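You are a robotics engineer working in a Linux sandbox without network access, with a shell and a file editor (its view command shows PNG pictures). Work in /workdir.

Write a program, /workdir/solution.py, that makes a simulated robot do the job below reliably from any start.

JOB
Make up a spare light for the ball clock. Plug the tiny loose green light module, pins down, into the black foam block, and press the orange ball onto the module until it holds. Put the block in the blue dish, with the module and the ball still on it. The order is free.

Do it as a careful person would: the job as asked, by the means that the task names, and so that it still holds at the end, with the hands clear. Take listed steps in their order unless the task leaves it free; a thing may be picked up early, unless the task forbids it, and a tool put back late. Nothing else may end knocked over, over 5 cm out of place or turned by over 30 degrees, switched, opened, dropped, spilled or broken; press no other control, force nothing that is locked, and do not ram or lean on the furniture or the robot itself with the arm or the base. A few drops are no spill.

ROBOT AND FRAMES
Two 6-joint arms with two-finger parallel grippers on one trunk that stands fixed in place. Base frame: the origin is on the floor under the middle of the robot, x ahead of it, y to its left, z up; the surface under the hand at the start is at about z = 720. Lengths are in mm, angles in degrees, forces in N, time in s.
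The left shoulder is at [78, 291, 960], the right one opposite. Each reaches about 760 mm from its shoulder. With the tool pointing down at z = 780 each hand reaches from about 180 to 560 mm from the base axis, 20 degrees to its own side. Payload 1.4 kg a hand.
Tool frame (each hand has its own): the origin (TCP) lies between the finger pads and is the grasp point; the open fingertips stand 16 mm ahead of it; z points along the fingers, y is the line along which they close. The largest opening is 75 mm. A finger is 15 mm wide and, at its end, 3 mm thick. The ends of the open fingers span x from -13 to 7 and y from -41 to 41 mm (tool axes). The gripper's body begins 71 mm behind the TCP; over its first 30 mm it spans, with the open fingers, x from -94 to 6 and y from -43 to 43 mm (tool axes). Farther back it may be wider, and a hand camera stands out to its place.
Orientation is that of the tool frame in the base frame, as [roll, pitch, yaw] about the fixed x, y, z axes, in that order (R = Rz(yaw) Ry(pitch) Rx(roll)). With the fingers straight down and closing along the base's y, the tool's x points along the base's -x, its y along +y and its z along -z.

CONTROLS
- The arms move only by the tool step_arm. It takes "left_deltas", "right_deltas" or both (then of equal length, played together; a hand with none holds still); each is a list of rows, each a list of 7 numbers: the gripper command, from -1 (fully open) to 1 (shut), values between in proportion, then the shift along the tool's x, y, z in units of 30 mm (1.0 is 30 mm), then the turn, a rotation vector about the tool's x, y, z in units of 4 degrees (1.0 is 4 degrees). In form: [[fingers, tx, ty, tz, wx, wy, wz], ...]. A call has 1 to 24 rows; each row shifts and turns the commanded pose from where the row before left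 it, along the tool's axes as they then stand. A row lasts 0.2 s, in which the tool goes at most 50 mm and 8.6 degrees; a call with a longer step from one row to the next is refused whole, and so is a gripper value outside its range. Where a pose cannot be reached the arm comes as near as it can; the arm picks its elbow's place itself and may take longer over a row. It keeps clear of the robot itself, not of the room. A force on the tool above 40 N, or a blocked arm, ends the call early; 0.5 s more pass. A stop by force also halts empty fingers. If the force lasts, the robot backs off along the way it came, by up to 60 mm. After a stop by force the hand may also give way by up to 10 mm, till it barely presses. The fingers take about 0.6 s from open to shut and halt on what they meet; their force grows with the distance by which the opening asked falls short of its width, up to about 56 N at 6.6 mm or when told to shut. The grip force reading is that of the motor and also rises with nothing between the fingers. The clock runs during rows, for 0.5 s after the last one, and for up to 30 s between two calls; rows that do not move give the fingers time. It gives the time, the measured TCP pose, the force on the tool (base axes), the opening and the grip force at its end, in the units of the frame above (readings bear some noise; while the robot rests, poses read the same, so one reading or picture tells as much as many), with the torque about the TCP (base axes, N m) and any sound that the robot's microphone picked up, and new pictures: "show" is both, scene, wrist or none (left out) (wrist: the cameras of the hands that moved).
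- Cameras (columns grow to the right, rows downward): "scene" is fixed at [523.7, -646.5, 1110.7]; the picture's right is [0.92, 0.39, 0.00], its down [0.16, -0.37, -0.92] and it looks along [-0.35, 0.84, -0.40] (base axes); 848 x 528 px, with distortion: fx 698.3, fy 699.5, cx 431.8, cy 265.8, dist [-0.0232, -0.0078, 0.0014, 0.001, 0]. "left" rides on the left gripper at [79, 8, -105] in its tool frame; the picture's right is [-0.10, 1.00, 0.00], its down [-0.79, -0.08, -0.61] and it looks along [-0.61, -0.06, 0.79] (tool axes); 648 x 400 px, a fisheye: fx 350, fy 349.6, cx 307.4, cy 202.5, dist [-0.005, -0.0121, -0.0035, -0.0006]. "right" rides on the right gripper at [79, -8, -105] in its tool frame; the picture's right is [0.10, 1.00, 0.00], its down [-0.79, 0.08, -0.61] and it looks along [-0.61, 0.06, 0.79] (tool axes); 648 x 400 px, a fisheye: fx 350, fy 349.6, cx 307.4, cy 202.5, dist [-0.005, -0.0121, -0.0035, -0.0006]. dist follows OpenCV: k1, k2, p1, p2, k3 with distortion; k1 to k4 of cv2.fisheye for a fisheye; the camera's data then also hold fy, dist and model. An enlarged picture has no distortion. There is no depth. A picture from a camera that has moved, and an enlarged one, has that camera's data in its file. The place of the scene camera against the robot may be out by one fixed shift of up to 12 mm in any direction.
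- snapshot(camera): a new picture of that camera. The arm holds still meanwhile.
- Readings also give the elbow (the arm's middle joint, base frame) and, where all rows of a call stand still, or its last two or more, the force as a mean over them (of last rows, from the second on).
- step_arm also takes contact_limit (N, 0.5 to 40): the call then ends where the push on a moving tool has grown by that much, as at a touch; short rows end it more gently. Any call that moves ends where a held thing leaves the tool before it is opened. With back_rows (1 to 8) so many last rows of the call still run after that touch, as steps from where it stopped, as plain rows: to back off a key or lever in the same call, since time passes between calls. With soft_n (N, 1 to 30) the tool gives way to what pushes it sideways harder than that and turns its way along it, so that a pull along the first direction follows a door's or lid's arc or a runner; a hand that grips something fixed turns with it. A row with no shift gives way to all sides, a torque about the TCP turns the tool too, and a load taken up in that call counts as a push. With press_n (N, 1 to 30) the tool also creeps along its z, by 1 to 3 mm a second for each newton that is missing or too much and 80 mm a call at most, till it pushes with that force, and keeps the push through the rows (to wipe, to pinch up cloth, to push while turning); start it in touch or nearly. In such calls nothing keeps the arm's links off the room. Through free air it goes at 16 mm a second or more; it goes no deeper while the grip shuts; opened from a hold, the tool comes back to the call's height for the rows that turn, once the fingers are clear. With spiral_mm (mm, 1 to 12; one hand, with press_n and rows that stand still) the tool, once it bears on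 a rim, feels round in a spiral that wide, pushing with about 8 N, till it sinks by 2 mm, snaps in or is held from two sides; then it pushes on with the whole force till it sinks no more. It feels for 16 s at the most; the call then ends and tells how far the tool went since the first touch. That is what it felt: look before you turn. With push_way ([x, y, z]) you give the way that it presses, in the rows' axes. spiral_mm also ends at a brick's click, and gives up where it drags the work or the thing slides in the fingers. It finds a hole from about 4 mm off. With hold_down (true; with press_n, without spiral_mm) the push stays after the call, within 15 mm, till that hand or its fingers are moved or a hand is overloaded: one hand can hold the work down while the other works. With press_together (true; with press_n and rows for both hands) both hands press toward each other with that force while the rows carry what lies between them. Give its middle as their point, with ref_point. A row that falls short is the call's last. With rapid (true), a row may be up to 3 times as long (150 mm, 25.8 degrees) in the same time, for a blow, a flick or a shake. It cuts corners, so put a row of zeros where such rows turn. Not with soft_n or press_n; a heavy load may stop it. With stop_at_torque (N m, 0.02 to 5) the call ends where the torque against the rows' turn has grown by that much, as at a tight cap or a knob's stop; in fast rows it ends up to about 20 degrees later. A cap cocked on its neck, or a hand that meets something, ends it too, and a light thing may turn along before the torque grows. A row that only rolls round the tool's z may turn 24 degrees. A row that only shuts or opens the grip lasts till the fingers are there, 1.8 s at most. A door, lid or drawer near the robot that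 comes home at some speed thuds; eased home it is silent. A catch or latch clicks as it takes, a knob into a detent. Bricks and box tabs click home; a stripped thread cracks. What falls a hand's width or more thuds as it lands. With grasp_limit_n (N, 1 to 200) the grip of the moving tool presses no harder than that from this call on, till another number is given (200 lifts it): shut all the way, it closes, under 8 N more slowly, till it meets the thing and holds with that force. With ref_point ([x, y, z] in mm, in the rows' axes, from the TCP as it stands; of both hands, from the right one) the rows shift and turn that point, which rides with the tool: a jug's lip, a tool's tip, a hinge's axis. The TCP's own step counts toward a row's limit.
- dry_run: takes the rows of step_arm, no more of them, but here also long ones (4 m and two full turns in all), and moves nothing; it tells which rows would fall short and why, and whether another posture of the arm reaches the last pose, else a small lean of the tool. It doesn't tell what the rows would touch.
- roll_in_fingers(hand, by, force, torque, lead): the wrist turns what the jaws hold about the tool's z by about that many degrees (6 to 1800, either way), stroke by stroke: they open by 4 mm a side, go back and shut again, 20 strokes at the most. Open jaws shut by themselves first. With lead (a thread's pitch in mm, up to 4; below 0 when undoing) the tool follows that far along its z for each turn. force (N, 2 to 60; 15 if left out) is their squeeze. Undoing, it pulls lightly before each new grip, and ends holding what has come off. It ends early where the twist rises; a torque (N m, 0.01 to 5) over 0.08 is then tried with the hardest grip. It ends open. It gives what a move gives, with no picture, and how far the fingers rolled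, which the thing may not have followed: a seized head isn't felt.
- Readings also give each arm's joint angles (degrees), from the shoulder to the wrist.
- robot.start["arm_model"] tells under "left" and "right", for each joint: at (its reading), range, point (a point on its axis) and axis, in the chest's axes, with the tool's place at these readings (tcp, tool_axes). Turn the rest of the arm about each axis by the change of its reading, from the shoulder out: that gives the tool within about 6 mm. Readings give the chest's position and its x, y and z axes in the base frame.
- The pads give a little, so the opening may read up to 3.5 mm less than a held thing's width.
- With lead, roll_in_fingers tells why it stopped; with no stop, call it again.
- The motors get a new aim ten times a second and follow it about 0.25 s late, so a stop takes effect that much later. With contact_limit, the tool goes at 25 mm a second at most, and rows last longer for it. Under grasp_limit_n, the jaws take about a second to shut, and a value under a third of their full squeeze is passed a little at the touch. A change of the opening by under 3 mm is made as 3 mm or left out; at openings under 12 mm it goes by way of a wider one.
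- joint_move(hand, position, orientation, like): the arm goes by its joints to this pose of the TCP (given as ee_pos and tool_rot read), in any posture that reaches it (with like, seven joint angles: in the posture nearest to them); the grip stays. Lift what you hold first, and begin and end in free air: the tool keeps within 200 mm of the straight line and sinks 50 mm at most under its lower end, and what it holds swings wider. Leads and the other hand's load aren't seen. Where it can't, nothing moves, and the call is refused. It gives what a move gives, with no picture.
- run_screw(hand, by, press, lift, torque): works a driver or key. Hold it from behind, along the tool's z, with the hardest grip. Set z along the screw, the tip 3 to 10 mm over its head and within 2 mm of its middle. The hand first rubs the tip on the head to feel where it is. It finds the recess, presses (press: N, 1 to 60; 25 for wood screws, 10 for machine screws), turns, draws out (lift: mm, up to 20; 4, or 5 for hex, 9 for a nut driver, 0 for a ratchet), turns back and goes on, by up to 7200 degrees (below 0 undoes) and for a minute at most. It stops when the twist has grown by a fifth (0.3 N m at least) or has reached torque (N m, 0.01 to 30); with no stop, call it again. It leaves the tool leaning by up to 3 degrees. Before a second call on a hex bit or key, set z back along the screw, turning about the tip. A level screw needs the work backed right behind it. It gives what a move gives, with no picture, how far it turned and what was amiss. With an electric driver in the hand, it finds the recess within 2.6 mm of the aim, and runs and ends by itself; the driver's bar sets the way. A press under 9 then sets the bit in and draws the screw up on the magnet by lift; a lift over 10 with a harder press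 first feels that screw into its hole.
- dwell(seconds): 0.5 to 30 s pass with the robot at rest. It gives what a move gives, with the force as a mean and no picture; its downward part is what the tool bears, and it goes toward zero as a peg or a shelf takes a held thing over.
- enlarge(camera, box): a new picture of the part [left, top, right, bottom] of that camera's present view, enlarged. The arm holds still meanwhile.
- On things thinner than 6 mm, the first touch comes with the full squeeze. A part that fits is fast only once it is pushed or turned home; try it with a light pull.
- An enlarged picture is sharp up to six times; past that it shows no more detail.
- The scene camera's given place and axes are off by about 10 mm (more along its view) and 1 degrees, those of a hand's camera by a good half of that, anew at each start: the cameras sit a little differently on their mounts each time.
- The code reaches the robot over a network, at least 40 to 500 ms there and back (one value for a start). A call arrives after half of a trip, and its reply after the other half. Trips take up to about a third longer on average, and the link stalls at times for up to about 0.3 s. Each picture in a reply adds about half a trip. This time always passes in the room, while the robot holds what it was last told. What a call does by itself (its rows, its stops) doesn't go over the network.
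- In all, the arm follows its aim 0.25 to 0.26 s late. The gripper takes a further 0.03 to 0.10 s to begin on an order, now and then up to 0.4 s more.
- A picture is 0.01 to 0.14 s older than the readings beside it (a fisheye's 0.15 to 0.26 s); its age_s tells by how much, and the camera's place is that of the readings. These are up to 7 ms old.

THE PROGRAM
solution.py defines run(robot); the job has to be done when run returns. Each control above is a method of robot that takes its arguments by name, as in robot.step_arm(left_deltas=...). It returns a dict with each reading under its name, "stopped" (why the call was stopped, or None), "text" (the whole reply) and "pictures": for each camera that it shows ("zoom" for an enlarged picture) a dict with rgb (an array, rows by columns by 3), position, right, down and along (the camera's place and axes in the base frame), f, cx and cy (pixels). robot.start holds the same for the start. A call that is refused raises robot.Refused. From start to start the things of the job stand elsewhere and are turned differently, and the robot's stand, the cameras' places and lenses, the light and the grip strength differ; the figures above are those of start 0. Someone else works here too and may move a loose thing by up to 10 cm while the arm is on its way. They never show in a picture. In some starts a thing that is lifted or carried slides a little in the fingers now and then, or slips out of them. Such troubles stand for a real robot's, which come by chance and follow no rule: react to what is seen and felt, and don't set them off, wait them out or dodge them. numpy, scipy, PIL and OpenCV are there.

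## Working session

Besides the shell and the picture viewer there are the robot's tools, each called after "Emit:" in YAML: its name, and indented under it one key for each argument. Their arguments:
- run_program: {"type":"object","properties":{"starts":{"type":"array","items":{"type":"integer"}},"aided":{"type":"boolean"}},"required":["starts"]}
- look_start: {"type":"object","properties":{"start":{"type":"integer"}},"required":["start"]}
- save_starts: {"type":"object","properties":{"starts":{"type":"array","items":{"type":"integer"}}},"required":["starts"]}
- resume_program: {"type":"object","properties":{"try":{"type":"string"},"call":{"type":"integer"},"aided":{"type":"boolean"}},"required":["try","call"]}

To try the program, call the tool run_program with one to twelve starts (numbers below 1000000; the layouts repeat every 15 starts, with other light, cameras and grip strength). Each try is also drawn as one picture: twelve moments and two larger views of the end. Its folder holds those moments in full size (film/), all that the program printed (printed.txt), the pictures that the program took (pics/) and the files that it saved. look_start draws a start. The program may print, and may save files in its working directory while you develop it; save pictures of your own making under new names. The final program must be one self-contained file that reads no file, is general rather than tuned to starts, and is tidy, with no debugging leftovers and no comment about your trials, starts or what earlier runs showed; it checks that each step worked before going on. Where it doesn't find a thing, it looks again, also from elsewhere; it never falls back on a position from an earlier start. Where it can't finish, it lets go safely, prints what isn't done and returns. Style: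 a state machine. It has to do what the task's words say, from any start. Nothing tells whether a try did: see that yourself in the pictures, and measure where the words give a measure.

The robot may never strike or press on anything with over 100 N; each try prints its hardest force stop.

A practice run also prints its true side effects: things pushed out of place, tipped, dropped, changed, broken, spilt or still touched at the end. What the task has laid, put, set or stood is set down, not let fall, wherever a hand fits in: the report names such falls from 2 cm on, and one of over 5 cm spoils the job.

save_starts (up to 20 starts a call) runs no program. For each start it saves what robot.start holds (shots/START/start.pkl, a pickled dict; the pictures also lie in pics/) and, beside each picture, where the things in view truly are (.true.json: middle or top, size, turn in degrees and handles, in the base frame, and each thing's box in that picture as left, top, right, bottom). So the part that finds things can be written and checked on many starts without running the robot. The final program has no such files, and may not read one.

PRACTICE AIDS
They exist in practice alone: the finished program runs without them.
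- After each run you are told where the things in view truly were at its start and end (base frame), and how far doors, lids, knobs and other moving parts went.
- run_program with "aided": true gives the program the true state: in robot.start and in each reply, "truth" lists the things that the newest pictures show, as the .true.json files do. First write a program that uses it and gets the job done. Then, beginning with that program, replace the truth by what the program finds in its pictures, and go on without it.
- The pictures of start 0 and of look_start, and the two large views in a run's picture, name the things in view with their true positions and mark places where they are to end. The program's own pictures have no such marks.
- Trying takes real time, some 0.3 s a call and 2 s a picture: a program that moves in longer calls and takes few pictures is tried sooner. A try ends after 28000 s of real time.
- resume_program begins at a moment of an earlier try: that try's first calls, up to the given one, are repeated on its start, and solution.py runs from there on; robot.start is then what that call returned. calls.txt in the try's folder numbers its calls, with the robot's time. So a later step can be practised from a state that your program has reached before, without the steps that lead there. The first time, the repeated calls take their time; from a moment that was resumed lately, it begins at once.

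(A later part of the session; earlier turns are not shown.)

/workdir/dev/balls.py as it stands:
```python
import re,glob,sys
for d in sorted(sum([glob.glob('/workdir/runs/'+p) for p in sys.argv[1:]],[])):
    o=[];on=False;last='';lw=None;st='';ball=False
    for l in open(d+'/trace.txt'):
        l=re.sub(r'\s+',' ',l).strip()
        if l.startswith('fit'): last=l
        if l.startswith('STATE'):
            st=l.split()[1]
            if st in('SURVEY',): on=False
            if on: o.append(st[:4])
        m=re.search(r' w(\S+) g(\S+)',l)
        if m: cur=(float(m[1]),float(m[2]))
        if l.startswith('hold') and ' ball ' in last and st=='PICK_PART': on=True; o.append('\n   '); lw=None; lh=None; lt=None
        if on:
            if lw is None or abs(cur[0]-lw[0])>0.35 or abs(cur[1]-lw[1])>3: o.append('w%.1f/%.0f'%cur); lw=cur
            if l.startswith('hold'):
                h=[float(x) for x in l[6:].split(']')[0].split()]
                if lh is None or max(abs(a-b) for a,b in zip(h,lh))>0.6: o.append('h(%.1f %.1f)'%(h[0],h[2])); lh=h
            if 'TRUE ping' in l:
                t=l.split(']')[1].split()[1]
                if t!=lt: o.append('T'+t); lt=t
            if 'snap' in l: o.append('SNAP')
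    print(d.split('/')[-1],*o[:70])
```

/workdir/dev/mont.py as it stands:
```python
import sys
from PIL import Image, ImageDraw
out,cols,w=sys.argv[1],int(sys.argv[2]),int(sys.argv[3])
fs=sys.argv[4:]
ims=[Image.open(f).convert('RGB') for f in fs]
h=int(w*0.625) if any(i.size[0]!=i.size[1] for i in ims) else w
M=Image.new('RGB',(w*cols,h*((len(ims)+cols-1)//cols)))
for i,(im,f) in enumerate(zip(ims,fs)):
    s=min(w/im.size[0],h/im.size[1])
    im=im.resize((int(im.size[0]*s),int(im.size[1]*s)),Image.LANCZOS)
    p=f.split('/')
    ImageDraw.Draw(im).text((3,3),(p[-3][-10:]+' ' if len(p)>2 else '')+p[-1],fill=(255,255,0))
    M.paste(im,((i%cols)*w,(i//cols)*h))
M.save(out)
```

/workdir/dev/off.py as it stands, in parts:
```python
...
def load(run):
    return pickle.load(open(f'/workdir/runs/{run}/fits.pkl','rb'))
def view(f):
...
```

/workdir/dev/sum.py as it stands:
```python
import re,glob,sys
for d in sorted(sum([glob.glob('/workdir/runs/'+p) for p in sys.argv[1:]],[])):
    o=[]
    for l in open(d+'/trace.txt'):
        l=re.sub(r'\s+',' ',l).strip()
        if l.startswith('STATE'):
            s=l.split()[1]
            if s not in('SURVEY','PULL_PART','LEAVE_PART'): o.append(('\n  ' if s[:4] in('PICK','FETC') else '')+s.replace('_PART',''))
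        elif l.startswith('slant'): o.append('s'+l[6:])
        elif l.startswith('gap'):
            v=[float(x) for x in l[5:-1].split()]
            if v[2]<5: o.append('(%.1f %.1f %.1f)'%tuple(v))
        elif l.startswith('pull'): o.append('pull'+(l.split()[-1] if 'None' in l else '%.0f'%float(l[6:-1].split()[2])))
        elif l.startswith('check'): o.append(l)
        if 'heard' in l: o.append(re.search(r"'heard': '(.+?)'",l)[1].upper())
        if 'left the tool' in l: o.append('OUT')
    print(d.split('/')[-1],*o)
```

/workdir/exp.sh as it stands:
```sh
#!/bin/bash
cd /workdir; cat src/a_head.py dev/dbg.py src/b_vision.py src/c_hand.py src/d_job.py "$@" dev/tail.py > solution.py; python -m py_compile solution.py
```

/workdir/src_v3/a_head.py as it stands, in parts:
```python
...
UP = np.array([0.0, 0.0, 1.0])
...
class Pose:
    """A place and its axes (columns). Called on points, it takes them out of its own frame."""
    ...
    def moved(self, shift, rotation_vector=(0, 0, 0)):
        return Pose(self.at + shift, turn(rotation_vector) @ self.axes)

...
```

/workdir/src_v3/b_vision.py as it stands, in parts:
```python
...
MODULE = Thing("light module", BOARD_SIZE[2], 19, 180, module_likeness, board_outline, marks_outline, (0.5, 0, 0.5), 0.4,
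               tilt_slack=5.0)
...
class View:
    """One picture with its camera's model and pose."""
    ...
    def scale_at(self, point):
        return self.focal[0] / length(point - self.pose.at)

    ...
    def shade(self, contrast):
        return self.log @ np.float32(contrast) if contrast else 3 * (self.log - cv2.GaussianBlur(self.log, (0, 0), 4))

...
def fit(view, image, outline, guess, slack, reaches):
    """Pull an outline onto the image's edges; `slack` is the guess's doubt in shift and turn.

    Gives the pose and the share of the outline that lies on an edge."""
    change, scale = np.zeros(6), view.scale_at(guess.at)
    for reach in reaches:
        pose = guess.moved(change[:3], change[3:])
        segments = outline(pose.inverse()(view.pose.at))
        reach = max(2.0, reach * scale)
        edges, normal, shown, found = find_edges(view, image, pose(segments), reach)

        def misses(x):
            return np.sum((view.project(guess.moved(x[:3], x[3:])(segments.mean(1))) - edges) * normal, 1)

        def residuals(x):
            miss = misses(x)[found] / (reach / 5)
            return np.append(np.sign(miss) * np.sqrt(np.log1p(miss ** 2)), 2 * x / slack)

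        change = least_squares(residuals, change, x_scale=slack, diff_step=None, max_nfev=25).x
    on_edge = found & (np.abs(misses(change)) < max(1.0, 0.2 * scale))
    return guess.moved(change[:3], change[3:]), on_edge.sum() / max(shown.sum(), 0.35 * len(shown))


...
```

Emit:
run_program:
  starts: [200,201,202,203,204,205,206,207,208,209,210,211]
  aided: true

```text
start 200: the program ran to its end; ended at 250 s after 332 calls; force stops 0; side effects: none; picture: runs/052_start200/film.png
truly, at the start (base frame, mm): black foam block middle [508.0, 105.0, 724.0], turned 102.0 degrees; light module from the foam block middle [395.0, 76.0, 724.0], turned -48.0 degrees; blue dish middle [457.0, -146.0, 731.0], turned 121.0 degrees; ping pong ball middle [580.0, -40.0, 740.0], turned -90.0 degrees; tester contact slider middle [597.0, 279.0, 745.0], slid to -0.0 (shut 0.0, open 12.0); cell tester middle [615.0, 310.0, 733.0], turned -90.0 degrees
truly, at the end (base frame, mm): black foam block middle [458.0, -148.0, 726.0], turned 53.0 degrees; light module from the foam block middle [458.0, -148.0, 734.0], turned -127.0 degrees; blue dish middle [457.0, -146.0, 731.0], turned 121.0 degrees; ping pong ball middle [458.0, -148.0, 753.0], turned -97.0 degrees; alkaline cell middle [568.0, 440.0, 729.0], turned -90.0 degrees; tester contact slider middle [597.0, 279.0, 745.0], slid to -0.0 (shut 0.0, open 12.0); alkaline cell middle [588.0, 440.0, 729.0], turned -90.0 degrees
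truly, parts that move: tester contact slider slides from 0 (shut) to 12 (open) mm: -0 at the start, -0 to -0 on the way, -0 at the end
The spare light stands in the dish.

start 201: the program ran to its end; ended at 243 s after 326 calls; force stops 0; side effects: none; picture: runs/052_start201/film.png
truly, at the start (base frame, mm): black foam block middle [473.0, 29.0, 724.0], turned -87.0 degrees; light module from the foam block middle [364.0, 250.0, 724.0], turned -90.0 degrees; blue dish middle [326.0, -244.0, 731.0], turned -180.0 degrees; ping pong ball middle [530.0, -40.0, 740.0], turned -90.0 degrees; tester contact slider middle [547.0, 279.0, 745.0], slid to -0.0 (shut 0.0, open 12.0); green carrier board middle [595.0, -355.0, 757.0], turned -86.0 degrees; cell tester middle [565.0, 310.0, 733.0], turned -90.0 degrees; offcut tin middle [685.0, -245.0, 761.0], turned -84.0 degrees
truly, at the end (base frame, mm): black foam block middle [326.0, -244.0, 726.0], turned -135.0 degrees; light module from the foam block middle [326.0, -244.0, 734.0], turned -136.0 degrees; blue dish middle [326.0, -244.0, 731.0], turned -180.0 degrees; ping pong ball middle [326.0, -244.0, 753.0], turned -108.0 degrees; alkaline cell middle [518.0, 440.0, 729.0], turned -90.0 degrees; tester contact slider middle [547.0, 279.0, 745.0], slid to -0.0 (shut 0.0, open 12.0); alkaline cell middle [538.0, 440.0, 729.0], turned -90.0 degrees; green carrier board middle [595.0, -355.0, 757.0], turned -86.0 degrees; cell tester middle [565.0, 310.0, 733.0], turned -90.0 degrees; small cell tray middle [550.0, 440.0, 726.0], turned -90.0 degrees; rechargeable cell middle [558.0, 440.0, 729.0], turned -90.0 degrees; rechargeable cell middle [578.0, 440.0, 729.0], turned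 -90.0 degrees
truly, parts that move: tester contact slider slides from 0 (shut) to 12 (open) mm: -0 at the start, -0 to -0 on the way, -0 at the end
The spare light stands in the dish.

start 202: the program ran to its end; ended at 416 s after 419 calls; force stops 0; side effects: none; picture: runs/052_start202/film.png
truly, at the start (base frame, mm): black foam block middle [410.0, -49.0, 724.0], turned 163.0 degrees; light module from the foam block middle [316.0, 189.0, 724.0], turned -94.0 degrees; blue dish middle [284.0, -76.0, 731.0], turned -145.0 degrees; ping pong ball middle [480.0, -40.0, 740.0], turned -90.0 degrees; tester contact slider middle [497.0, 279.0, 745.0], slid to -0.0 (shut 0.0, open 12.0); cell tester middle [515.0, 310.0, 733.0], turned -90.0 degrees; green carrier board middle [545.0, -355.0, 757.0], turned -86.0 degrees; offcut tin middle [635.0, -245.0, 761.0], turned -84.0 degrees; alkaline cell middle [468.0, 440.0, 729.0], turned -90.0 degrees; alkaline cell middle [488.0, 440.0, 729.0], turned -90.0 degrees
truly, at the end (base frame, mm): black foam block middle [285.0, -77.0, 726.0], turned -174.0 degrees; light module from the foam block middle [285.0, -77.0, 734.0], turned 7.0 degrees; blue dish middle [284.0, -76.0, 731.0], turned -145.0 degrees; ping pong ball middle [285.0, -77.0, 753.0], turned -76.0 degrees; tester contact slider middle [497.0, 279.0, 745.0], slid to -0.0 (shut 0.0, open 12.0); alkaline cell middle [468.0, 440.0, 729.0], turned -90.0 degrees; alkaline cell middle [488.0, 440.0, 729.0], turned -90.0 degrees; cell tester middle [515.0, 310.0, 733.0], turned -90.0 degrees; green carrier board middle [545.0, -355.0, 757.0], turned -86.0 degrees; small cell tray middle [500.0, 440.0, 726.0], turned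 -90.0 degrees; rechargeable cell middle [508.0, 440.0, 729.0], turned -90.0 degrees; rechargeable cell middle [528.0, 440.0, 729.0], turned -90.0 degrees; offcut tin middle [635.0, -245.0, 761.0], turned -84.0 degrees; sponge middle [500.0, 555.0, 736.0]
truly, parts that move: tester contact slider slides from 0 (shut) to 12 (open) mm: -0 at the start, -0 to -0 on the way, -0 at the end
PRESS_PART: stopped in row 3 (left hand): the held thing left the tool; the commanded pose is now the measured one
The spare light stands in the dish.

start 203: the program ran to its end; ended at 412 s after 607 calls; force stops 0; side effects: none; picture: runs/052_start203/film.png
truly, at the start (base frame, mm): black foam block middle [455.0, 63.0, 724.0], turned -36.0 degrees; light module from the foam block middle [388.0, 216.0, 724.0], turned -98.0 degrees; blue dish middle [429.0, -92.0, 731.0], turned -97.0 degrees; tester contact slider middle [547.0, 329.0, 745.0], slid to -0.0 (shut 0.0, open 12.0); cell tester middle [565.0, 360.0, 733.0], turned -90.0 degrees; ping pong ball middle [530.0, 10.0, 740.0], turned -90.0 degrees; alkaline cell middle [518.0, 490.0, 729.0], turned -90.0 degrees; alkaline cell middle [538.0, 490.0, 729.0], turned -90.0 degrees; small cell tray middle [550.0, 490.0, 726.0], turned -90.0 degrees; rechargeable cell middle [558.0, 490.0, 729.0], turned -90.0 degrees; rechargeable cell middle [578.0, 490.0, 729.0], turned -90.0 degrees; green carrier board middle [595.0, -305.0, 757.0], turned -86.0 degrees
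truly, at the end (base frame, mm): black foam block middle [432.0, -94.0, 726.0], turned -50.0 degrees; light module from the foam block middle [432.0, -94.0, 734.0], turned -50.0 degrees; blue dish middle [429.0, -92.0, 731.0], turned -97.0 degrees; ping pong ball middle [432.0, -94.0, 753.0], turned -105.0 degrees; tester contact slider middle [547.0, 329.0, 745.0], slid to -0.0 (shut 0.0, open 12.0); cell tester middle [565.0, 360.0, 733.0], turned -90.0 degrees; green carrier board middle [595.0, -305.0, 757.0], turned -86.0 degrees
truly, parts that move: tester contact slider slides from 0 (shut) to 12 (open) mm: -0 at the start, -0 to -0 on the way, -0 at the end
BRING_PART: stopped in row 10 (left hand): the held thing left the tool; the commanded pose is now the measured one
BRING_PART: stopped in row 6 (left hand): the held thing left the tool; the commanded pose is now the measured one
The spare light stands in the dish.

start 204: the program ran to its end; ended at 424 s after 442 calls; force stops 0; side effects: none; picture: runs/052_start204/film.png
truly, at the start (base frame, mm): black foam block middle [473.0, -2.0, 724.0], turned 37.0 degrees; light module from the foam block middle [336.0, 193.0, 724.0], turned -36.0 degrees; blue dish middle [372.0, -262.0, 731.0], turned 118.0 degrees; ping pong ball middle [530.0, -90.0, 740.0], turned -90.0 degrees; green carrier board middle [595.0, -405.0, 757.0], turned -86.0 degrees; offcut tin middle [685.0, -295.0, 761.0], turned -84.0 degrees; tester contact slider middle [547.0, 228.0, 745.0], slid to -0.0 (shut 0.0, open 12.0); cell tester middle [565.0, 260.0, 733.0], turned -90.0 degrees
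truly, at the end (base frame, mm): black foam block middle [368.0, -263.0, 726.0], turned 0.0 degrees; light module from the foam block middle [368.0, -263.0, 734.0], turned -180.0 degrees; blue dish middle [372.0, -262.0, 731.0], turned 118.0 degrees; ping pong ball middle [368.0, -263.0, 753.0], turned -107.0 degrees; alkaline cell middle [518.0, 390.0, 729.0], turned -90.0 degrees; alkaline cell middle [538.0, 390.0, 729.0], turned -90.0 degrees; tester contact slider middle [547.0, 228.0, 745.0], slid to -0.0 (shut 0.0, open 12.0); small cell tray middle [550.0, 390.0, 726.0], turned -90.0 degrees; rechargeable cell middle [558.0, 390.0, 729.0], turned -90.0 degrees; cell tester middle [565.0, 260.0, 733.0], turned -90.0 degrees; rechargeable cell middle [578.0, 390.0, 729.0], turned -90.0 degrees; green carrier board middle [595.0, -405.0, 757.0], turned -86.0 degrees; sponge middle [550.0, 505.0, 736.0]
truly, parts that move: tester contact slider slides from 0 (shut) to 12 (open) mm: -0 at the start, -0 to -0 on the way, -0 at the end
BRING_PART: stopped in row 17 (left hand): the held thing left the tool; the commanded pose is now the measured one
The spare light stands in the dish.

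start 205: the program ran to its end; ended at 293 s after 481 calls; force stops 0; side effects: none; picture: runs/052_start205/film.png
truly, at the start (base frame, mm): black foam block middle [523.0, 127.0, 724.0], turned -55.0 degrees; light module from the foam block middle [389.0, 146.0, 724.0], turned -15.0 degrees; blue dish middle [362.0, 25.0, 731.0], turned 68.0 degrees; tester contact slider middle [597.0, 328.0, 745.0], slid to -0.0 (shut 0.0, open 12.0); cell tester middle [615.0, 360.0, 733.0], turned -90.0 degrees; alkaline cell middle [568.0, 490.0, 729.0], turned -90.0 degrees; ping pong ball middle [580.0, 10.0, 740.0], turned -90.0 degrees; alkaline cell middle [588.0, 490.0, 729.0], turned -90.0 degrees; small cell tray middle [600.0, 490.0, 726.0], turned -90.0 degrees; rechargeable cell middle [608.0, 490.0, 729.0], turned -90.0 degrees; rechargeable cell middle [628.0, 490.0, 729.0], turned -90.0 degrees
truly, at the end (base frame, mm): black foam block middle [362.0, 29.0, 726.0], turned -58.0 degrees; light module from the foam block middle [362.0, 29.0, 734.0], turned -58.0 degrees; blue dish middle [362.0, 25.0, 731.0], turned 68.0 degrees; ping pong ball middle [362.0, 29.0, 753.0], turned -70.0 degrees; tester contact slider middle [597.0, 328.0, 745.0], slid to -0.0 (shut 0.0, open 12.0); green carrier board middle [645.0, -305.0, 757.0], turned -86.0 degrees; alkaline cell middle [568.0, 490.0, 729.0], turned -90.0 degrees
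truly, parts that move: tester contact slider slides from 0 (shut) to 12 (open) mm: -0 at the start, -0 to -0 on the way, -0 at the end; black binding post turns from 0 (shut) to 270 (open) degrees: -0 at the start, -0 to -0 on the way, -0 at the end
The spare light stands in the dish.

start 206: the program ran to its end; ended at 212 s after 289 calls; force stops 0; side effects: none; picture: runs/052_start206/film.png
truly, at the start (base frame, mm): black foam block middle [436.0, 113.0, 724.0], turned 2.0 degrees; light module from the foam block middle [337.0, 232.0, 724.0], turned -139.0 degrees; blue dish middle [374.0, -150.0, 731.0], turned 38.0 degrees; tester contact slider middle [497.0, 328.0, 745.0], slid to -0.0 (shut 0.0, open 12.0); ping pong ball middle [480.0, 10.0, 740.0], turned -90.0 degrees; cell tester middle [515.0, 360.0, 733.0], turned -90.0 degrees; green carrier board middle [545.0, -305.0, 757.0], turned -86.0 degrees; sleeve offcut middle [622.0, -190.0, 757.0], turned -98.0 degrees; alkaline cell middle [468.0, 490.0, 729.0], turned -90.0 degrees; alkaline cell middle [488.0, 490.0, 729.0], turned -90.0 degrees; offcut tin middle [635.0, -195.0, 761.0], turned -84.0 degrees; sleeve offcut middle [635.0, -195.0, 757.0], turned -84.0 degrees; small cell tray middle [500.0, 490.0, 726.0], turned -90.0 degrees; rechargeable cell middle [508.0, 490.0, 729.0], turned -90.0 degrees; sleeve offcut middle [648.0, -200.0, 757.0], turned -70.0 degrees; rechargeable cell middle [528.0, 490.0, 729.0], turned -90.0 degrees
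truly, at the end (base frame, mm): black foam block middle [373.0, -158.0, 726.0], turned -37.0 degrees; light module from the foam block middle [373.0, -158.0, 734.0], turned 143.0 degrees; blue dish middle [374.0, -150.0, 731.0], turned 38.0 degrees; ping pong ball middle [373.0, -158.0, 753.0], turned -119.0 degrees; tester contact slider middle [497.0, 328.0, 745.0], slid to -0.0 (shut 0.0, open 12.0); cell tester middle [515.0, 360.0, 733.0], turned -90.0 degrees; green carrier board middle [545.0, -305.0, 757.0], turned -86.0 degrees; alkaline cell middle [468.0, 490.0, 729.0], turned -90.0 degrees; soldering iron cord middle [539.0, -536.0, 760.0]; soldering iron middle [640.0, -415.0, 787.0], turned 0.0 degrees; alkaline cell middle [488.0, 490.0, 729.0], turned -90.0 degrees; small cell tray middle [500.0, 490.0, 726.0], turned -90.0 degrees; rechargeable cell middle [508.0, 490.0, 729.0], turned -90.0 degrees
truly, parts that move: tester contact slider slides from 0 (shut) to 12 (open) mm: -0 at the start, -0 to -0 on the way, -0 at the end
The spare light stands in the dish.

start 207: the program ran to its end; ended at 301 s after 345 calls; force stops 0; side effects: none; picture: runs/052_start207/film.png
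truly, at the start (base frame, mm): black foam block middle [483.0, -21.0, 724.0], turned -161.0 degrees; light module from the foam block middle [284.0, 19.0, 724.0], turned -122.0 degrees; blue dish middle [366.0, -249.0, 731.0], turned 3.0 degrees; ping pong ball middle [480.0, -90.0, 740.0], turned -90.0 degrees; tester contact slider middle [497.0, 228.0, 745.0], slid to -0.0 (shut 0.0, open 12.0); green carrier board middle [545.0, -405.0, 757.0], turned -86.0 degrees; sleeve offcut middle [622.0, -290.0, 757.0], turned -98.0 degrees; offcut tin middle [635.0, -295.0, 761.0], turned -84.0 degrees; sleeve offcut middle [635.0, -295.0, 757.0], turned -84.0 degrees; sleeve offcut middle [648.0, -300.0, 757.0], turned -70.0 degrees; cell tester middle [515.0, 260.0, 733.0], turned -90.0 degrees; brass wool pot middle [665.0, -435.0, 763.0], turned -90.0 degrees; soldering iron middle [640.0, -515.0, 787.0], turned 0.0 degrees; alkaline cell middle [468.0, 390.0, 729.0], turned -90.0 degrees; alkaline cell middle [488.0, 390.0, 729.0], turned -90.0 degrees; red timekeeper module middle [732.0, -122.0, 734.0], turned -104.0 degrees
truly, at the end (base frame, mm): black foam block middle [367.0, -248.0, 726.0], turned 179.0 degrees; light module from the foam block middle [367.0, -248.0, 734.0], turned -1.0 degrees; blue dish middle [366.0, -249.0, 731.0], turned 3.0 degrees; ping pong ball middle [367.0, -248.0, 753.0], turned -107.0 degrees; alkaline cell middle [468.0, 390.0, 729.0], turned -90.0 degrees; alkaline cell middle [488.0, 390.0, 729.0], turned -90.0 degrees; tester contact slider middle [497.0, 228.0, 745.0], slid to -0.0 (shut 0.0, open 12.0); small cell tray middle [500.0, 390.0, 726.0], turned -90.0 degrees; rechargeable cell middle [508.0, 390.0,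 729.0], turned -90.0 degrees; cell tester middle [515.0, 260.0, 733.0], turned -90.0 degrees; rechargeable cell middle [528.0, 390.0, 729.0], turned -90.0 degrees; sponge middle [500.0, 505.0, 736.0]; green carrier board middle [545.0, -405.0, 757.0], turned -86.0 degrees; sleeve offcut middle [622.0, -290.0, 757.0], turned -98.0 degrees; offcut tin middle [635.0, -295.0, 761.0], turned -84.0 degrees; sleeve offcut middle [635.0, -295.0, 757.0], turned -84.0 degrees
truly, parts that move: tester contact slider slides from 0 (shut) to 12 (open) mm: -0 at the start, -0 to -0 on the way, -0 at the end
The spare light stands in the dish.

start 208: the program ran to its end; ended at 231 s after 330 calls; force stops 0; side effects: none; picture: runs/052_start208/film.png
truly, at the start (base frame, mm): black foam block middle [449.0, -76.0, 724.0], turned 8.0 degrees; light module from the foam block middle [291.0, 83.0, 724.0], turned 115.0 degrees; blue dish middle [378.0, -211.0, 731.0], turned 33.0 degrees; ping pong ball middle [530.0, -40.0, 740.0], turned -90.0 degrees; green carrier board middle [595.0, -355.0, 757.0], turned -86.0 degrees; offcut tin middle [685.0, -245.0, 761.0], turned -84.0 degrees; tester contact slider middle [547.0, 278.0, 745.0], slid to -0.0 (shut 0.0, open 12.0); soldering iron middle [690.0, -465.0, 787.0], turned 0.0 degrees
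truly, at the end (base frame, mm): black foam block middle [379.0, -212.0, 726.0], turned -7.0 degrees; light module from the foam block middle [379.0, -212.0, 734.0], turned 173.0 degrees; blue dish middle [378.0, -211.0, 731.0], turned 33.0 degrees; ping pong ball middle [379.0, -212.0, 753.0], turned -103.0 degrees; alkaline cell middle [518.0, 440.0, 729.0], turned -90.0 degrees; tester contact slider middle [547.0, 278.0, 745.0], slid to -0.0 (shut 0.0, open 12.0); alkaline cell middle [538.0, 440.0, 729.0], turned -90.0 degrees; green carrier board middle [595.0, -355.0, 757.0], turned -86.0 degrees; cell tester middle [565.0, 310.0, 733.0], turned -90.0 degrees; small cell tray middle [550.0, 440.0, 726.0], turned -90.0 degrees; rechargeable cell middle [558.0, 440.0, 729.0], turned -90.0 degrees; rechargeable cell middle [578.0, 440.0, 729.0], turned -90.0 degrees
truly, parts that move: tester contact slider slides from 0 (shut) to 12 (open) mm: -0 at the start, -0 to -0 on the way, -0 at the end
The spare light stands in the dish.

start 209: the program ran to its end; ended at 438 s after 431 calls; force stops 0; side effects: none; picture: runs/052_start209/film.png
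truly, at the start (base frame, mm): black foam block middle [494.0, 175.0, 724.0], turned 75.0 degrees; light module from the foam block middle [367.0, 92.0, 724.0], turned -17.0 degrees; blue dish middle [332.0, -145.0, 731.0], turned -64.0 degrees; ping pong ball middle [580.0, 10.0, 740.0], turned -90.0 degrees; tester contact slider middle [597.0, 328.0, 745.0], slid to -0.0 (shut 0.0, open 12.0); cell tester middle [615.0, 360.0, 733.0], turned -90.0 degrees; alkaline cell middle [568.0, 490.0, 729.0], turned -90.0 degrees; green carrier board middle [645.0, -305.0, 757.0], turned -86.0 degrees; alkaline cell middle [588.0, 490.0, 729.0], turned -90.0 degrees; small cell tray middle [600.0, 490.0, 726.0], turned -90.0 degrees; rechargeable cell middle [608.0, 490.0, 729.0], turned -90.0 degrees
truly, at the end (base frame, mm): black foam block middle [331.0, -145.0, 726.0], turned 30.0 degrees; light module from the foam block middle [331.0, -145.0, 734.0], turned 30.0 degrees; blue dish middle [332.0, -145.0, 731.0], turned -64.0 degrees; ping pong ball middle [331.0, -145.0, 753.0], turned -122.0 degrees; tester contact slider middle [597.0, 328.0, 745.0], slid to -0.0 (shut 0.0, open 12.0); cell tester middle [615.0, 360.0, 733.0], turned -90.0 degrees
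truly, parts that move: tester contact slider slides from 0 (shut) to 12 (open) mm: -0 at the start, -0 to -0 on the way, -0 at the end
The spare light stands in the dish.

start 210: the program ran to its end; ended at 220 s after 311 calls; force stops 0; side effects: none; picture: runs/052_start210/film.png
truly, at the start (base frame, mm): black foam block middle [396.0, 63.0, 724.0], turned -21.0 degrees; light module from the foam block middle [271.0, 194.0, 724.0], turned 134.0 degrees; blue dish middle [351.0, -160.0, 731.0], turned -145.0 degrees; ping pong ball middle [480.0, -40.0, 740.0], turned -90.0 degrees; tester contact slider middle [497.0, 278.0, 745.0], slid to -0.0 (shut 0.0, open 12.0); green carrier board middle [545.0, -355.0, 757.0], turned -86.0 degrees; cell tester middle [515.0, 310.0, 733.0], turned -90.0 degrees; offcut tin middle [635.0, -245.0, 761.0], turned -84.0 degrees; alkaline cell middle [468.0, 440.0, 729.0], turned -90.0 degrees; alkaline cell middle [488.0, 440.0, 729.0], turned -90.0 degrees; blue jumper wire middle [702.0, -9.0, 753.0]; yellow jumper wire middle [701.0, -6.0, 749.0]; rechargeable cell middle [508.0, 440.0, 729.0], turned -90.0 degrees; small cell tray middle [500.0, 440.0, 726.0], turned -90.0 degrees; rechargeable cell middle [528.0, 440.0, 729.0], turned -90.0 degrees; red timekeeper module middle [732.0, -72.0, 734.0], turned -104.0 degrees
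truly, at the end (base frame, mm): black foam block middle [351.0, -161.0, 726.0], turned -52.0 degrees; light module from the foam block middle [351.0, -161.0, 734.0], turned 129.0 degrees; blue dish middle [351.0, -160.0, 731.0], turned -145.0 degrees; ping pong ball middle [351.0, -161.0, 753.0], turned -96.0 degrees; tester contact slider middle [497.0, 278.0, 745.0], slid to -0.0 (shut 0.0, open 12.0); alkaline cell middle [468.0, 440.0, 729.0], turned -90.0 degrees; alkaline cell middle [488.0, 440.0, 729.0], turned -90.0 degrees; green carrier board middle [545.0, -355.0, 757.0], turned -86.0 degrees; cell tester middle [515.0, 310.0, 733.0], turned -90.0 degrees; small cell tray middle [500.0, 440.0, 726.0], turned -90.0 degrees; rechargeable cell middle [508.0, 440.0, 729.0], turned -90.0 degrees; rechargeable cell middle [528.0, 440.0, 729.0], turned -90.0 degrees; offcut tin middle [635.0, -245.0, 761.0], turned -84.0 degrees; sponge middle [500.0, 555.0, 736.0]
truly, parts that move: tester contact slider slides from 0 (shut) to 12 (open) mm: -0 at the start, -0 to -0 on the way, -0 at the end
The spare light stands in the dish.

start 211: the program ran to its end; ended at 343 s after 335 calls; force stops 0; side effects: none; picture: runs/052_start211/film.png
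truly, at the start (base frame, mm): black foam block middle [475.0, 58.0, 724.0], turned -63.0 degrees; light module from the foam block middle [339.0, 164.0, 724.0], turned 78.0 degrees; blue dish middle [329.0, -182.0, 731.0], turned -127.0 degrees; ping pong ball middle [530.0, -40.0, 740.0], turned -90.0 degrees; green carrier board middle [595.0, -355.0, 757.0], turned -86.0 degrees; alkaline cell middle [518.0, 440.0, 729.0], turned -90.0 degrees; offcut tin middle [685.0, -245.0, 761.0], turned -84.0 degrees; alkaline cell middle [538.0, 440.0, 729.0], turned -90.0 degrees; small cell tray middle [550.0, 440.0, 726.0], turned -90.0 degrees; sponge middle [550.0, 555.0, 736.0]; rechargeable cell middle [558.0, 440.0, 729.0], turned -90.0 degrees; rechargeable cell middle [578.0, 440.0, 729.0], turned -90.0 degrees; red flat cell tub middle [530.0, 655.0, 745.0], turned -90.0 degrees; tester contact slider middle [547.0, 278.0, 745.0], slid to -0.0 (shut 0.0, open 12.0); cell tester middle [565.0, 310.0, 733.0], turned -90.0 degrees; soldering iron middle [690.0, -465.0, 787.0], turned 0.0 degrees
truly, at the end (base frame, mm): black foam block middle [329.0, -184.0, 726.0], turned -98.0 degrees; light module from the foam block middle [329.0, -184.0, 734.0], turned 82.0 degrees; blue dish middle [329.0, -182.0, 731.0], turned -127.0 degrees; ping pong ball middle [329.0, -184.0, 753.0], turned -95.0 degrees; alkaline cell middle [518.0, 440.0, 729.0], turned -90.0 degrees; tester contact slider middle [547.0, 278.0, 745.0], slid to -0.0 (shut 0.0, open 12.0); alkaline cell middle [538.0, 440.0, 729.0], turned -90.0 degrees; cell tester middle [565.0, 310.0, 733.0], turned -90.0 degrees; green carrier board middle [595.0, -355.0, 757.0], turned -86.0 degrees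; small cell tray middle [550.0, 440.0, 726.0], turned -90.0 degrees; rechargeable cell middle [558.0, 440.0, 729.0], turned -90.0 degrees; rechargeable cell middle [578.0, 440.0, 729.0], turned -90.0 degrees
truly, parts that move: tester contact slider slides from 0 (shut) to 12 (open) mm: -0 at the start, -0 to -0 on the way, -0 at the end
The spare light stands in the dish.
```

```bash
cd /workdir; python dev/sum.py '052_*' | grep -v "FETCH_FOAM s[0-9]* s[0-9]* $" | sed 's/ PUT_IN_DISH CHECK check//' | tr -d '\n' | sed 's/052_/\n/g'; echo; python dev/balls.py '052_*' | sed 's/w[0-9./]* //g; s/LEAV.*//' | tr -d '\n' | sed 's/052_/\n/g'; echo; cat dev/sups.py; python dev/sups.py '05[012]_*'
```

```text
start200   PICK s0 s0 BRING PRESS SNAP (-1.0 -0.6 0.3) pull0   PICK s30 s30 BRING PRESS (-1.0 -0.3 1.6) SNAP pull-1   PICK_LIGHT s0 s0 [-1. -1.8 2.1]
start201   PICK s0 s0 BRING PRESS SNAP (-0.8 0.3 -0.1) pull0   PICK s25 s20 BRING PRESS (-1.1 0.1 1.5) SNAP pull0   PICK_LIGHT s0 s0 [-1.4 -0.3 -0.5]
start202   PICK s0 s0 BRING PRESS SNAP OUT RECOVER PUT_BACK   PICK s0 s0 BRING pull0   PICK s10 s10 BRING PRESS (-1.5 1.0 2.0) SNAP pull-0   PICK_LIGHT s5 s5 [-1.1 -1.3 2. ]
start203   PICK s0 s0 s0 s0 BRING OUT RECOVER PUT_BACK   PICK s0 s0 BRING pullNone OUT RECOVER PUT_BACK   PICK s0 s0 BRING PRESS SNAP (-0.4 0.1 0.9) pull1   PICK s25 s25 BRING PRESS (-1.9 0.5 1.9) SNAP pull0   PICK_LIGHT s25 s25 [ 1.9 -1.1 0.8]
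start204   FETCH_FOAM s10 s15 s0 s0   PICK s0 s0 BRING OUT RECOVER PUT_BACK   PICK s0 s0 BRING PRESS (-1.2 -0.1 0.9) SNAP pull-0   PICK s10 s10 BRING PRESS (-0.8 0.3 1.8) SNAP pull-0   PICK_LIGHT s0 s0 [-4.4 -1.3 -0.6]
start205   FETCH_FOAM s15 s10 s15 s15   PICK s5 s0 BRING PRESS SNAP (-1.8 -0.6 0.1) pull0   PICK s35 s35 BRING PRESS (-0.7 -0.1 1.6) SNAP pull-0   PICK_LIGHT s10 s10 [ 0.7 5.1 -1.2]
start206   PICK s0 s0 BRING PRESS SNAP (-0.5 -0.2 0.6) pull1   PICK s10 s10 BRING PRESS (-1.4 1.0 1.6) SNAP pull-0   PICK_LIGHT s20 s20 [-1.6 -7.9 -0.3]
start207   PICK s0 s0 s0 s0 BRING PRESS SNAP (1.5 0.7 0.5) pull0   PICK s5 s5 BRING PRESS (-0.6 1.0 1.7) SNAP pull-0   PICK_LIGHT s0 s0 [-0.2 1.1 -0.3]
start208   PICK s0 s0 BRING PRESS SNAP (-0.2 -0.3 0.6) pull0 POP SNAP   PICK s20 s20 BRING PRESS (-3.9 -0.9 3.7) pull15 PRESS (-1.0 0.3 1.4) SNAP pull-0   PICK_LIGHT s0 s0 [ 0. -0.7 2.4]
start209   PICK s0 s0 BRING PRESS (-2.3 1.5 -0.4) pull14 PRESS SNAP (-0.6 0.3 -0.2) pull-0   PICK s30 s30 BRING PRESS (-3.2 0.7 1.6) pull16 PRESS (1.7 0.4 4.6) pull16 PRESS (6.2 0.5 3.9) pull16 PRESS (-2.8 0.5 1.7) pull17 PRESS (-1.7 -0.6 1.8) SNAP pull0   PICK_LIGHT s15 s10 [-0.6 0. -0.8]
start210   PICK s0 s0 BRING PRESS SNAP (-1.8 -0.1 1.0) pull1   PICK s10 s10 BRING PRESS (-1.6 -0.2 1.8) SNAP pull-0   PICK_LIGHT s0 s0 [-0.8 -1.4 -0.5]
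start211   PICK s0 s0 BRING PRESS SNAP (-1.9 0.6 0.9) pull1   PICK s20 s20 BRING PRESS (-3.2 0.6 4.0) pull16 PRESS (-0.1 -0.4 1.4) SNAP pull0   PICK_LIGHT s0 s0 [-1.3 -2.4 2. ]

start200     h(-4.8 2.6) BRIN T0 T1 T0 PRES SNAP PULL 
start201     h(-2.4 3.0) BRIN T0 T1 T0 PRES T1 T0 SNAP PULL 
start202     h(-2.4 3.2) BRIN T1 T0 PRES T1 T0 SNAP PULL T1 
start203     h(-3.2 3.9) BRIN T0 T1 T0 PRES SNAP PULL 
start204     h(-3.6 3.2) BRIN T3 h(-2.9 7.7) PRES SNAP T2 PULL 
start205     h(-5.4 3.0) BRIN T1 T2 T1 PRES T2 T1 T2 SNAP T1 PULL 
start206     h(-2.1 4.8) BRIN T1 T0 PRES h(-1.5 4.1) SNAP PULL T1 
start207     h(-3.8 2.4) BRIN T1 T2 T1 PRES h(-3.2 1.7) SNAP PULL 
start208     h(-2.3 3.5) BRIN T1 T2 T1 PRES PULL T2 PRES T1 SNAP PULL 
start209     h(-4.0 3.3) BRIN T0 T1 T4 PRES h(-3.1 3.1) PULL T5 PRES T4 T5 T4 PULL T3 PRES h(-3.7 3.5) T5 PULL PRES T3 h(-3.1 2.9) PULL PRES T4 SNAP T2 PULL 
start210     h(-3.0 2.9) BRIN T0 T1 T2 T1 PRES SNAP T0 PULL T1 
start211     h(-3.1 3.4) BRIN T1 PRES PULL PRES SNAP T0 PULL 
import re,glob,sys,collections,numpy as np
S=collections.defaultdict(list)
for d in sorted(sum([glob.glob('/workdir/runs/'+p) for p in sys.argv[1:]],[])):
    L=[l for l in open(d+'/trace.txt') if 'TRUE' not in l]+['']
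    for i,l in enumerate(L):
        if l.startswith('STATE'): st=l.split()[1]
        m=re.match(r'\s+fit(\d+) (.+) sup (\S+)',l)
        if m:
            k=L[i+1][:4].strip(); k=k if k in('gap','pull','hold','foun') else 'survey' if st=='SURVEY' else 'sight'
            S[m[2],k].append((float(m[3]),d.split('/')[-1].replace('_start',':')+'#'+m[1]))
for k,v in sorted(S.items()):
    v.sort(); print(k,len(v),np.percentile([x[0] for x in v],[2,5,10,25,50]).round(2),*[f'{a} {b};' for a,b in v[:5]])
('ball', 'foun') 128 [0.76 0.78 0.79 0.88 0.94] 0.74 050:115#32; 0.75 050:115#10; 0.76 050:130#10; 0.76 052:206#3; 0.76 052:208#30;
('ball', 'hold') 343 [0.78 0.81 0.84 0.88 0.94] 0.73 052:208#45; 0.75 051:126#33; 0.75 051:126#49; 0.76 051:129#70; 0.77 051:123#70;
('ball', 'sight') 206 [0.99 0.99 0.99 1.   1.  ] 0.85 050:130#40; 0.89 050:160#46; 0.96 050:115#61; 0.96 052:203#98; 0.99 050:115#63;
('dish', 'foun') 128 [0.71 0.76 0.82 0.88 0.96] 0.68 051:124#94; 0.71 051:128#32; 0.71 051:128#4; 0.71 051:128#75; 0.71 052:205#66;
('dish', 'sight') 81 [0.73 0.8  0.84 0.89 0.96] 0.21 050:130#63; 0.68 052:206#47; 0.77 050:160#68; 0.79 052:209#82; 0.8 051:123#85;
('dish', 'survey') 2 [0.39 0.39 0.4  0.41 0.43] 0.39 051:125#87; 0.46 052:210#4;
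('foam block', 'foun') 62 [0.78 0.88 0.88 0.91 0.94] 0.77 052:203#21; 0.77 052:203#40; 0.8 052:204#7; 0.88 051:122#1; 0.88 051:127#8;
('foam block', 'gap') 236 [0.82 0.84 0.88 0.93 0.98] 0.75 051:125#81; 0.77 051:127#38; 0.78 051:125#42; 0.81 051:125#48; 0.81 052:201#38;
('foam block', 'pull') 91 [0.48 0.69 0.77 0.88 0.94] 0.13 052:203#39; 0.17 050:115#42; 0.56 052:200#46; 0.62 051:125#85; 0.67 052:205#64;
('foam block', 'sight') 187 [0.69 0.84 0.92 0.98 1.  ] 0.0 052:204#6; 0.64 050:130#45; 0.66 052:205#54; 0.69 052:205#48; 0.69 052:205#50;
('foam block', 'survey') 50 [0.88 0.88 0.91 0.94 0.98] 0.88 050:115#57; 0.88 051:123#26; 0.88 052:210#22; 0.89 051:123#57; 0.91 052:205#39;
('light module', 'foun') 105 [0.62 0.62 0.65 0.71 0.79] 0.61 050:115#36; 0.61 052:202#21; 0.62 050:120#32; 0.62 050:130#27; 0.62 052:202#38;
('light module', 'hold') 167 [0.73 0.77 0.84 0.92 0.97] 0.69 052:208#24; 0.71 052:208#22; 0.72 052:210#16; 0.73 052:208#18; 0.74 052:210#18;
('light module', 'sight') 165 [0.61 0.75 0.79 0.95 1.  ] 0.03 052:207#14; 0.07 050:160#14; 0.41 052:207#13; 0.61 050:130#47; 0.62 052:209#42;
('light module', 'survey') 23 [0.19 0.22 0.38 0.48 0.53] 0.19 050:115#30; 0.2 050:115#31; 0.37 050:115#19; 0.41 050:113#27; 0.46 050:115#29;
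```

```bash
cd /workdir && awk '/STATE PULL_PART/{n++} n==1' runs/052_start208/trace.txt | head -26 | sed -E 's/ rot\[[^]]*\]//; s/\.0//g' | tr -s ' ' | cut -c1-130; cat > dev/surv.py <<'E'
import re,glob,sys
for d in sorted(sum([glob.glob('/workdir/runs/'+p) for p in sys.argv[1:]],[])):
    o=[];st=''
    for l in open(d+'/trace.txt'):
        if l.startswith('STATE'):
            st=l.split()[1]
            if st=='SURVEY': o.append('|')
        if st!='SURVEY': continue
        m=re.match(r'\s+fit(\d+) light module sup (\S+)',l)
        if m: o.append(m[2][1:]+('#'+m[1] if float(m[2])<=0.6 else ''))
        if re.match(r' l t\S+ n0',l): o.append('L')
    print(d.split('/')[-1],*o)
E
python dev/surv.py '05[02]_*'
```

```text
STATE PULL_PART
 l t94.2 n10 at[360.6 2.7 760.8] lead[ 4.3 -2.6 8.5] Fz-1.3 w19.2 g15 
 TRUE black foam b [360, -7, 738] 22 2 [733, 743]
 TRUE light module [360, -7, 746] -158 2 [742, 751]
 fit24 light module sup 0.69 at [362. 3.3 747.4] yaw 20.6 tilt 1.2
hold [-1.6 -0.1 13.4] [ -0.2 -179.1 -0.6]
 fit25 foam block sup 0.92 at [361.9 3.2 744.1] yaw 21.3 tilt 0.1
pull [0.2 0.1 0.2]
STATE LEAVE_PART
 l t96.7 n5 at[360.4 0.3 753.8] lead[-2.6 1.6 -4.7] Fz0.7 w19.2 g15.2 
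 TRUE black foam b [362, -8, 732] 23 2 [727, 737]
 TRUE light module [361, -8, 740] -157 2 [735, 744]
 l t97.9 n3 at[360.9 0.5 746.2] lead[-2.9 3.2 -7.1] Fz2.7 w19.2 g14.6 {'heard': 'pop'}
 TRUE black foam b [361, -8, 724] 23 0 [720, 728]
 TRUE light module [361, -8, 732] -157 2 [728, 737]
 l t99 n2 at[360.6 0.1 746.1] lead[-3.5 2.8 -9.9] Fz3.3 w19.2 g15.1 {'heard': 'snap'}
 l t100.4 n3 at[358.9 1.8 746.8] lead[ -1.8 1.1 -10.6] Fz3.3 w38 g0 
 TRUE black foam b [363, -15, 724] 23 0 [720, 728]
 TRUE light module [363, -15, 732] -157 0 [728, 736]
 l t102.9 n9 at[357.7 1.2 813.9] lead[ 2. -3. 8.3] Fz-2.2 w38.2 g0 
 TRUE black foam b [359, -11, 724] 22 0 [720, 728]
 TRUE light module [359, -11, 732] -158 0 [728, 736]
STATE SURVEY
 l t105.3 n9 at[292.4 178.6 979.8] lead[-2.4 1.4 0.2] Fz1.5 w38.2 g0 
 l t106.1 n0 at[292.4 178.5 979.8] lead[-2.4 1.5 0.2] Fz1.5 w38.2 g0.1 
 r t108 n6 at[ 287. -181.4 979.2] lead[3. 1.4 0.8] Fz-1.9 w57.6 g0 
050_start113 | L .93 | L .93 | L .41#27 .82 | L
050_start115 | L .69 | L .65 | L .37#19 .57#20 .73 | L .56#28 .46#29 .19#30 .20#31 L .46#34 .54#35 .61 | L .57#54 .54#56 .89 | L
050_start120 | L .90 | L .63 | L .62 | L
050_start130 | L .95 | L .95 | L .62 | L .68 | L
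050_start145 | L .88 | L .87 | L .79 | L
050_start160 | L .95 | L .96 | L .90 | L .85 | L
052_start200 | L .86 | L .89 | L .60#27 .73 | L
052_start201 | L .97 | L .71 | L .71 | L
052_start202 | L .95 | L .95 | L .61 | L .93 | L .62 | L
052_start203 | L .68 | L .65 | L .51#22 .59#23 .71 | L .63 | L .53#41 .74 | L .53#49 .90 | L .56#68 .92 | L
052_start204 | L .00 | L .00 | L .74 | L .79 | L .80 | L
052_start205 | L .86 | L .87 | L .95 | L .75 | L
052_start206 | L .89 | L .62 | L
052_start207 | L .81 | L .81 | L .62 | L
052_start208 | L .75 | L .76 | L .50#27 .71 | L
052_start209 | L .75 | L .79 | L .71 | L
052_start210 | L .87 | L .51#21 .81 | L .50#33 .72 | L
052_start211 | L .67 | L .66 | L .72 | L
```

```bash
cd /workdir && for f in runs/0[345]*/trace.txt; do awk -v f=$f '/^STATE/{s=$2} /heard.*pop/{print f,s,$2,$NF}' $f; done | awk '$2!="PULL_PART"' | sed 's/runs.//; s/.trace.txt//' | tr '\n' ';'; python dev/mont.py dev/a.png 4 330 runs/050_start115/fit_0{19,20,28,29}.jpg runs/052_start203/fit_0{22,68}.jpg runs/052_start207/fit_013.jpg runs/050_start113/fit_027.jpg
```

```text
042_start100  t129.1 'pop'};052_start208 LEAVE_PART t97.9 'pop'};
```

View /workdir/dev/a.png

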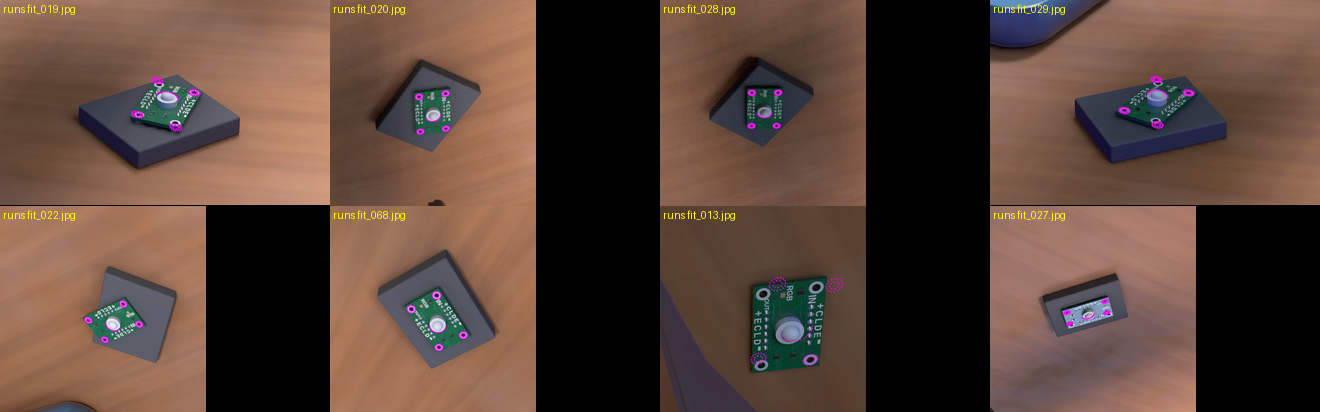

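```bash
cd /workdir && cat > dev/t11.py <<'E'
import pickle,glob,sys,numpy as np
from multiprocessing import Pool
src=open('src/a_head.py').read()+open('src/b_vision.py').read()
src=src.replace("max(1.0, 0.2 * scale))","max(TOL[0], 0.2 * scale))")
TOL=[1.0]
def DEBUG(*a): pass
exec(src)
def load(f):
    v=View(dict(rgb=cv2.imdecode(f[0],1),f=f[3][0],fy=f[3][1],cx=f[4][0],cy=f[4][1]),Pose(f[1],f[2]))
    v.clear=np.float32(cv2.imdecode(f[5],0)); return v,Pose(f[7],f[8])
def work(d):
    out=[]
    for i,f in enumerate(pickle.load(open(d+'/fits.pkl','rb'))):
        if f[6] not in('light module','foam block','dish'): continue
        v,p=load(f)
        if v.scale_at(p.at)>8.5: continue
        if f[6]!='light module' and i%3: continue
        r=[]
        for t in (1.0,1.5,2.0):
            TOL[0]=t
            sl=np.array([9,9,9,5,5,9]); im=v.shade(MODULE.contrast); re=0.4*np.array([1.8,1.2,.7,.45])
            r.append((fit(v,im,marks_outline,p,sl,re[-1:])[1],max(fit(v,im,marks_outline,p.moved(0,a*UP),sl,re)[1] for a in (25,60,90,120))))
        out.append((d[5:]+'#%d'%(i+1),f[6],v.scale_at(p.at),f[9],r))
    return out
R=sum(Pool(6).map(work,sorted(glob.glob('runs/05[02]_*'))),[])
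M=[r for r in R if r[1]=='light module']
np.set_printoptions(precision=2,suppress=True)
for r in sorted(M,key=lambda r:r[3])[:34]: print(r[0],'%.1f %.2f'%r[2:4],np.array(r[4])[:,0])
print('wrong yaw',np.percentile([np.array(r[4])[:,1] for r in M],[50,90,99,100],axis=0))
E
python dev/t11.py
```

```text
050_start115#30 2.3 0.19 [0.23 0.31 0.38]
050_start115#31 2.8 0.20 [0.2  0.27 0.32]
050_start115#19 6.6 0.37 [0.41 0.46 0.53]
050_start113#27 4.1 0.41 [0.43 0.52 0.62]
050_start115#29 6.4 0.46 [0.46 0.5  0.62]
050_start115#34 6.5 0.46 [0.48 0.52 0.6 ]
052_start208#27 4.4 0.50 [0.48 0.59 0.72]
052_start210#33 4.9 0.50 [0.5  0.69 0.84]
052_start203#22 4.9 0.51 [0.53 0.74 0.89]
052_start210#21 5.3 0.51 [0.54 0.71 0.86]
052_start203#41 5.0 0.53 [0.52 0.74 0.9 ]
052_start203#49 4.8 0.53 [0.51 0.76 0.9 ]
050_start115#35 5.9 0.54 [0.54 0.67 0.87]
050_start115#56 3.8 0.54 [0.54 0.68 0.72]
050_start115#28 5.5 0.56 [0.59 0.75 0.86]
052_start203#68 5.8 0.56 [0.56 0.74 0.86]
050_start115#20 5.4 0.57 [0.56 0.67 0.86]
050_start115#54 5.5 0.57 [0.57 0.79 0.88]
052_start203#23 5.6 0.59 [0.56 0.66 0.71]
052_start200#27 4.8 0.60 [0.57 0.81 0.94]
050_start130#47 5.1 0.61 [0.6  0.74 0.88]
052_start202#21 5.2 0.61 [0.62 0.82 0.94]
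050_start115#36 4.2 0.61 [0.62 0.76 0.89]
050_start120#32 5.1 0.62 [0.62 0.82 0.96]
050_start130#27 5.4 0.62 [0.62 0.81 0.92]
052_start202#38 5.6 0.62 [0.62 0.79 0.91]
052_start206#20 5.8 0.62 [0.61 0.73 0.88]
052_start207#31 4.7 0.62 [0.63 0.81 0.94]
052_start209#42 5.0 0.62 [0.62 0.85 0.98]
050_start120#22 5.4 0.63 [0.62 0.81 0.92]
052_start203#31 5.4 0.63 [0.63 0.79 0.9 ]
050_start115#9 5.6 0.65 [0.67 0.79 0.91]
052_start203#9 4.9 0.65 [0.64 0.88 0.99]
052_start205#52 2.6 0.66 [0.71 0.91 0.98]
wrong yaw [[0.55 0.58 0.62]
 [0.9  0.91 0.93]
 [1.   1.   1.  ]
 [1.   1.   1.  ]]
```

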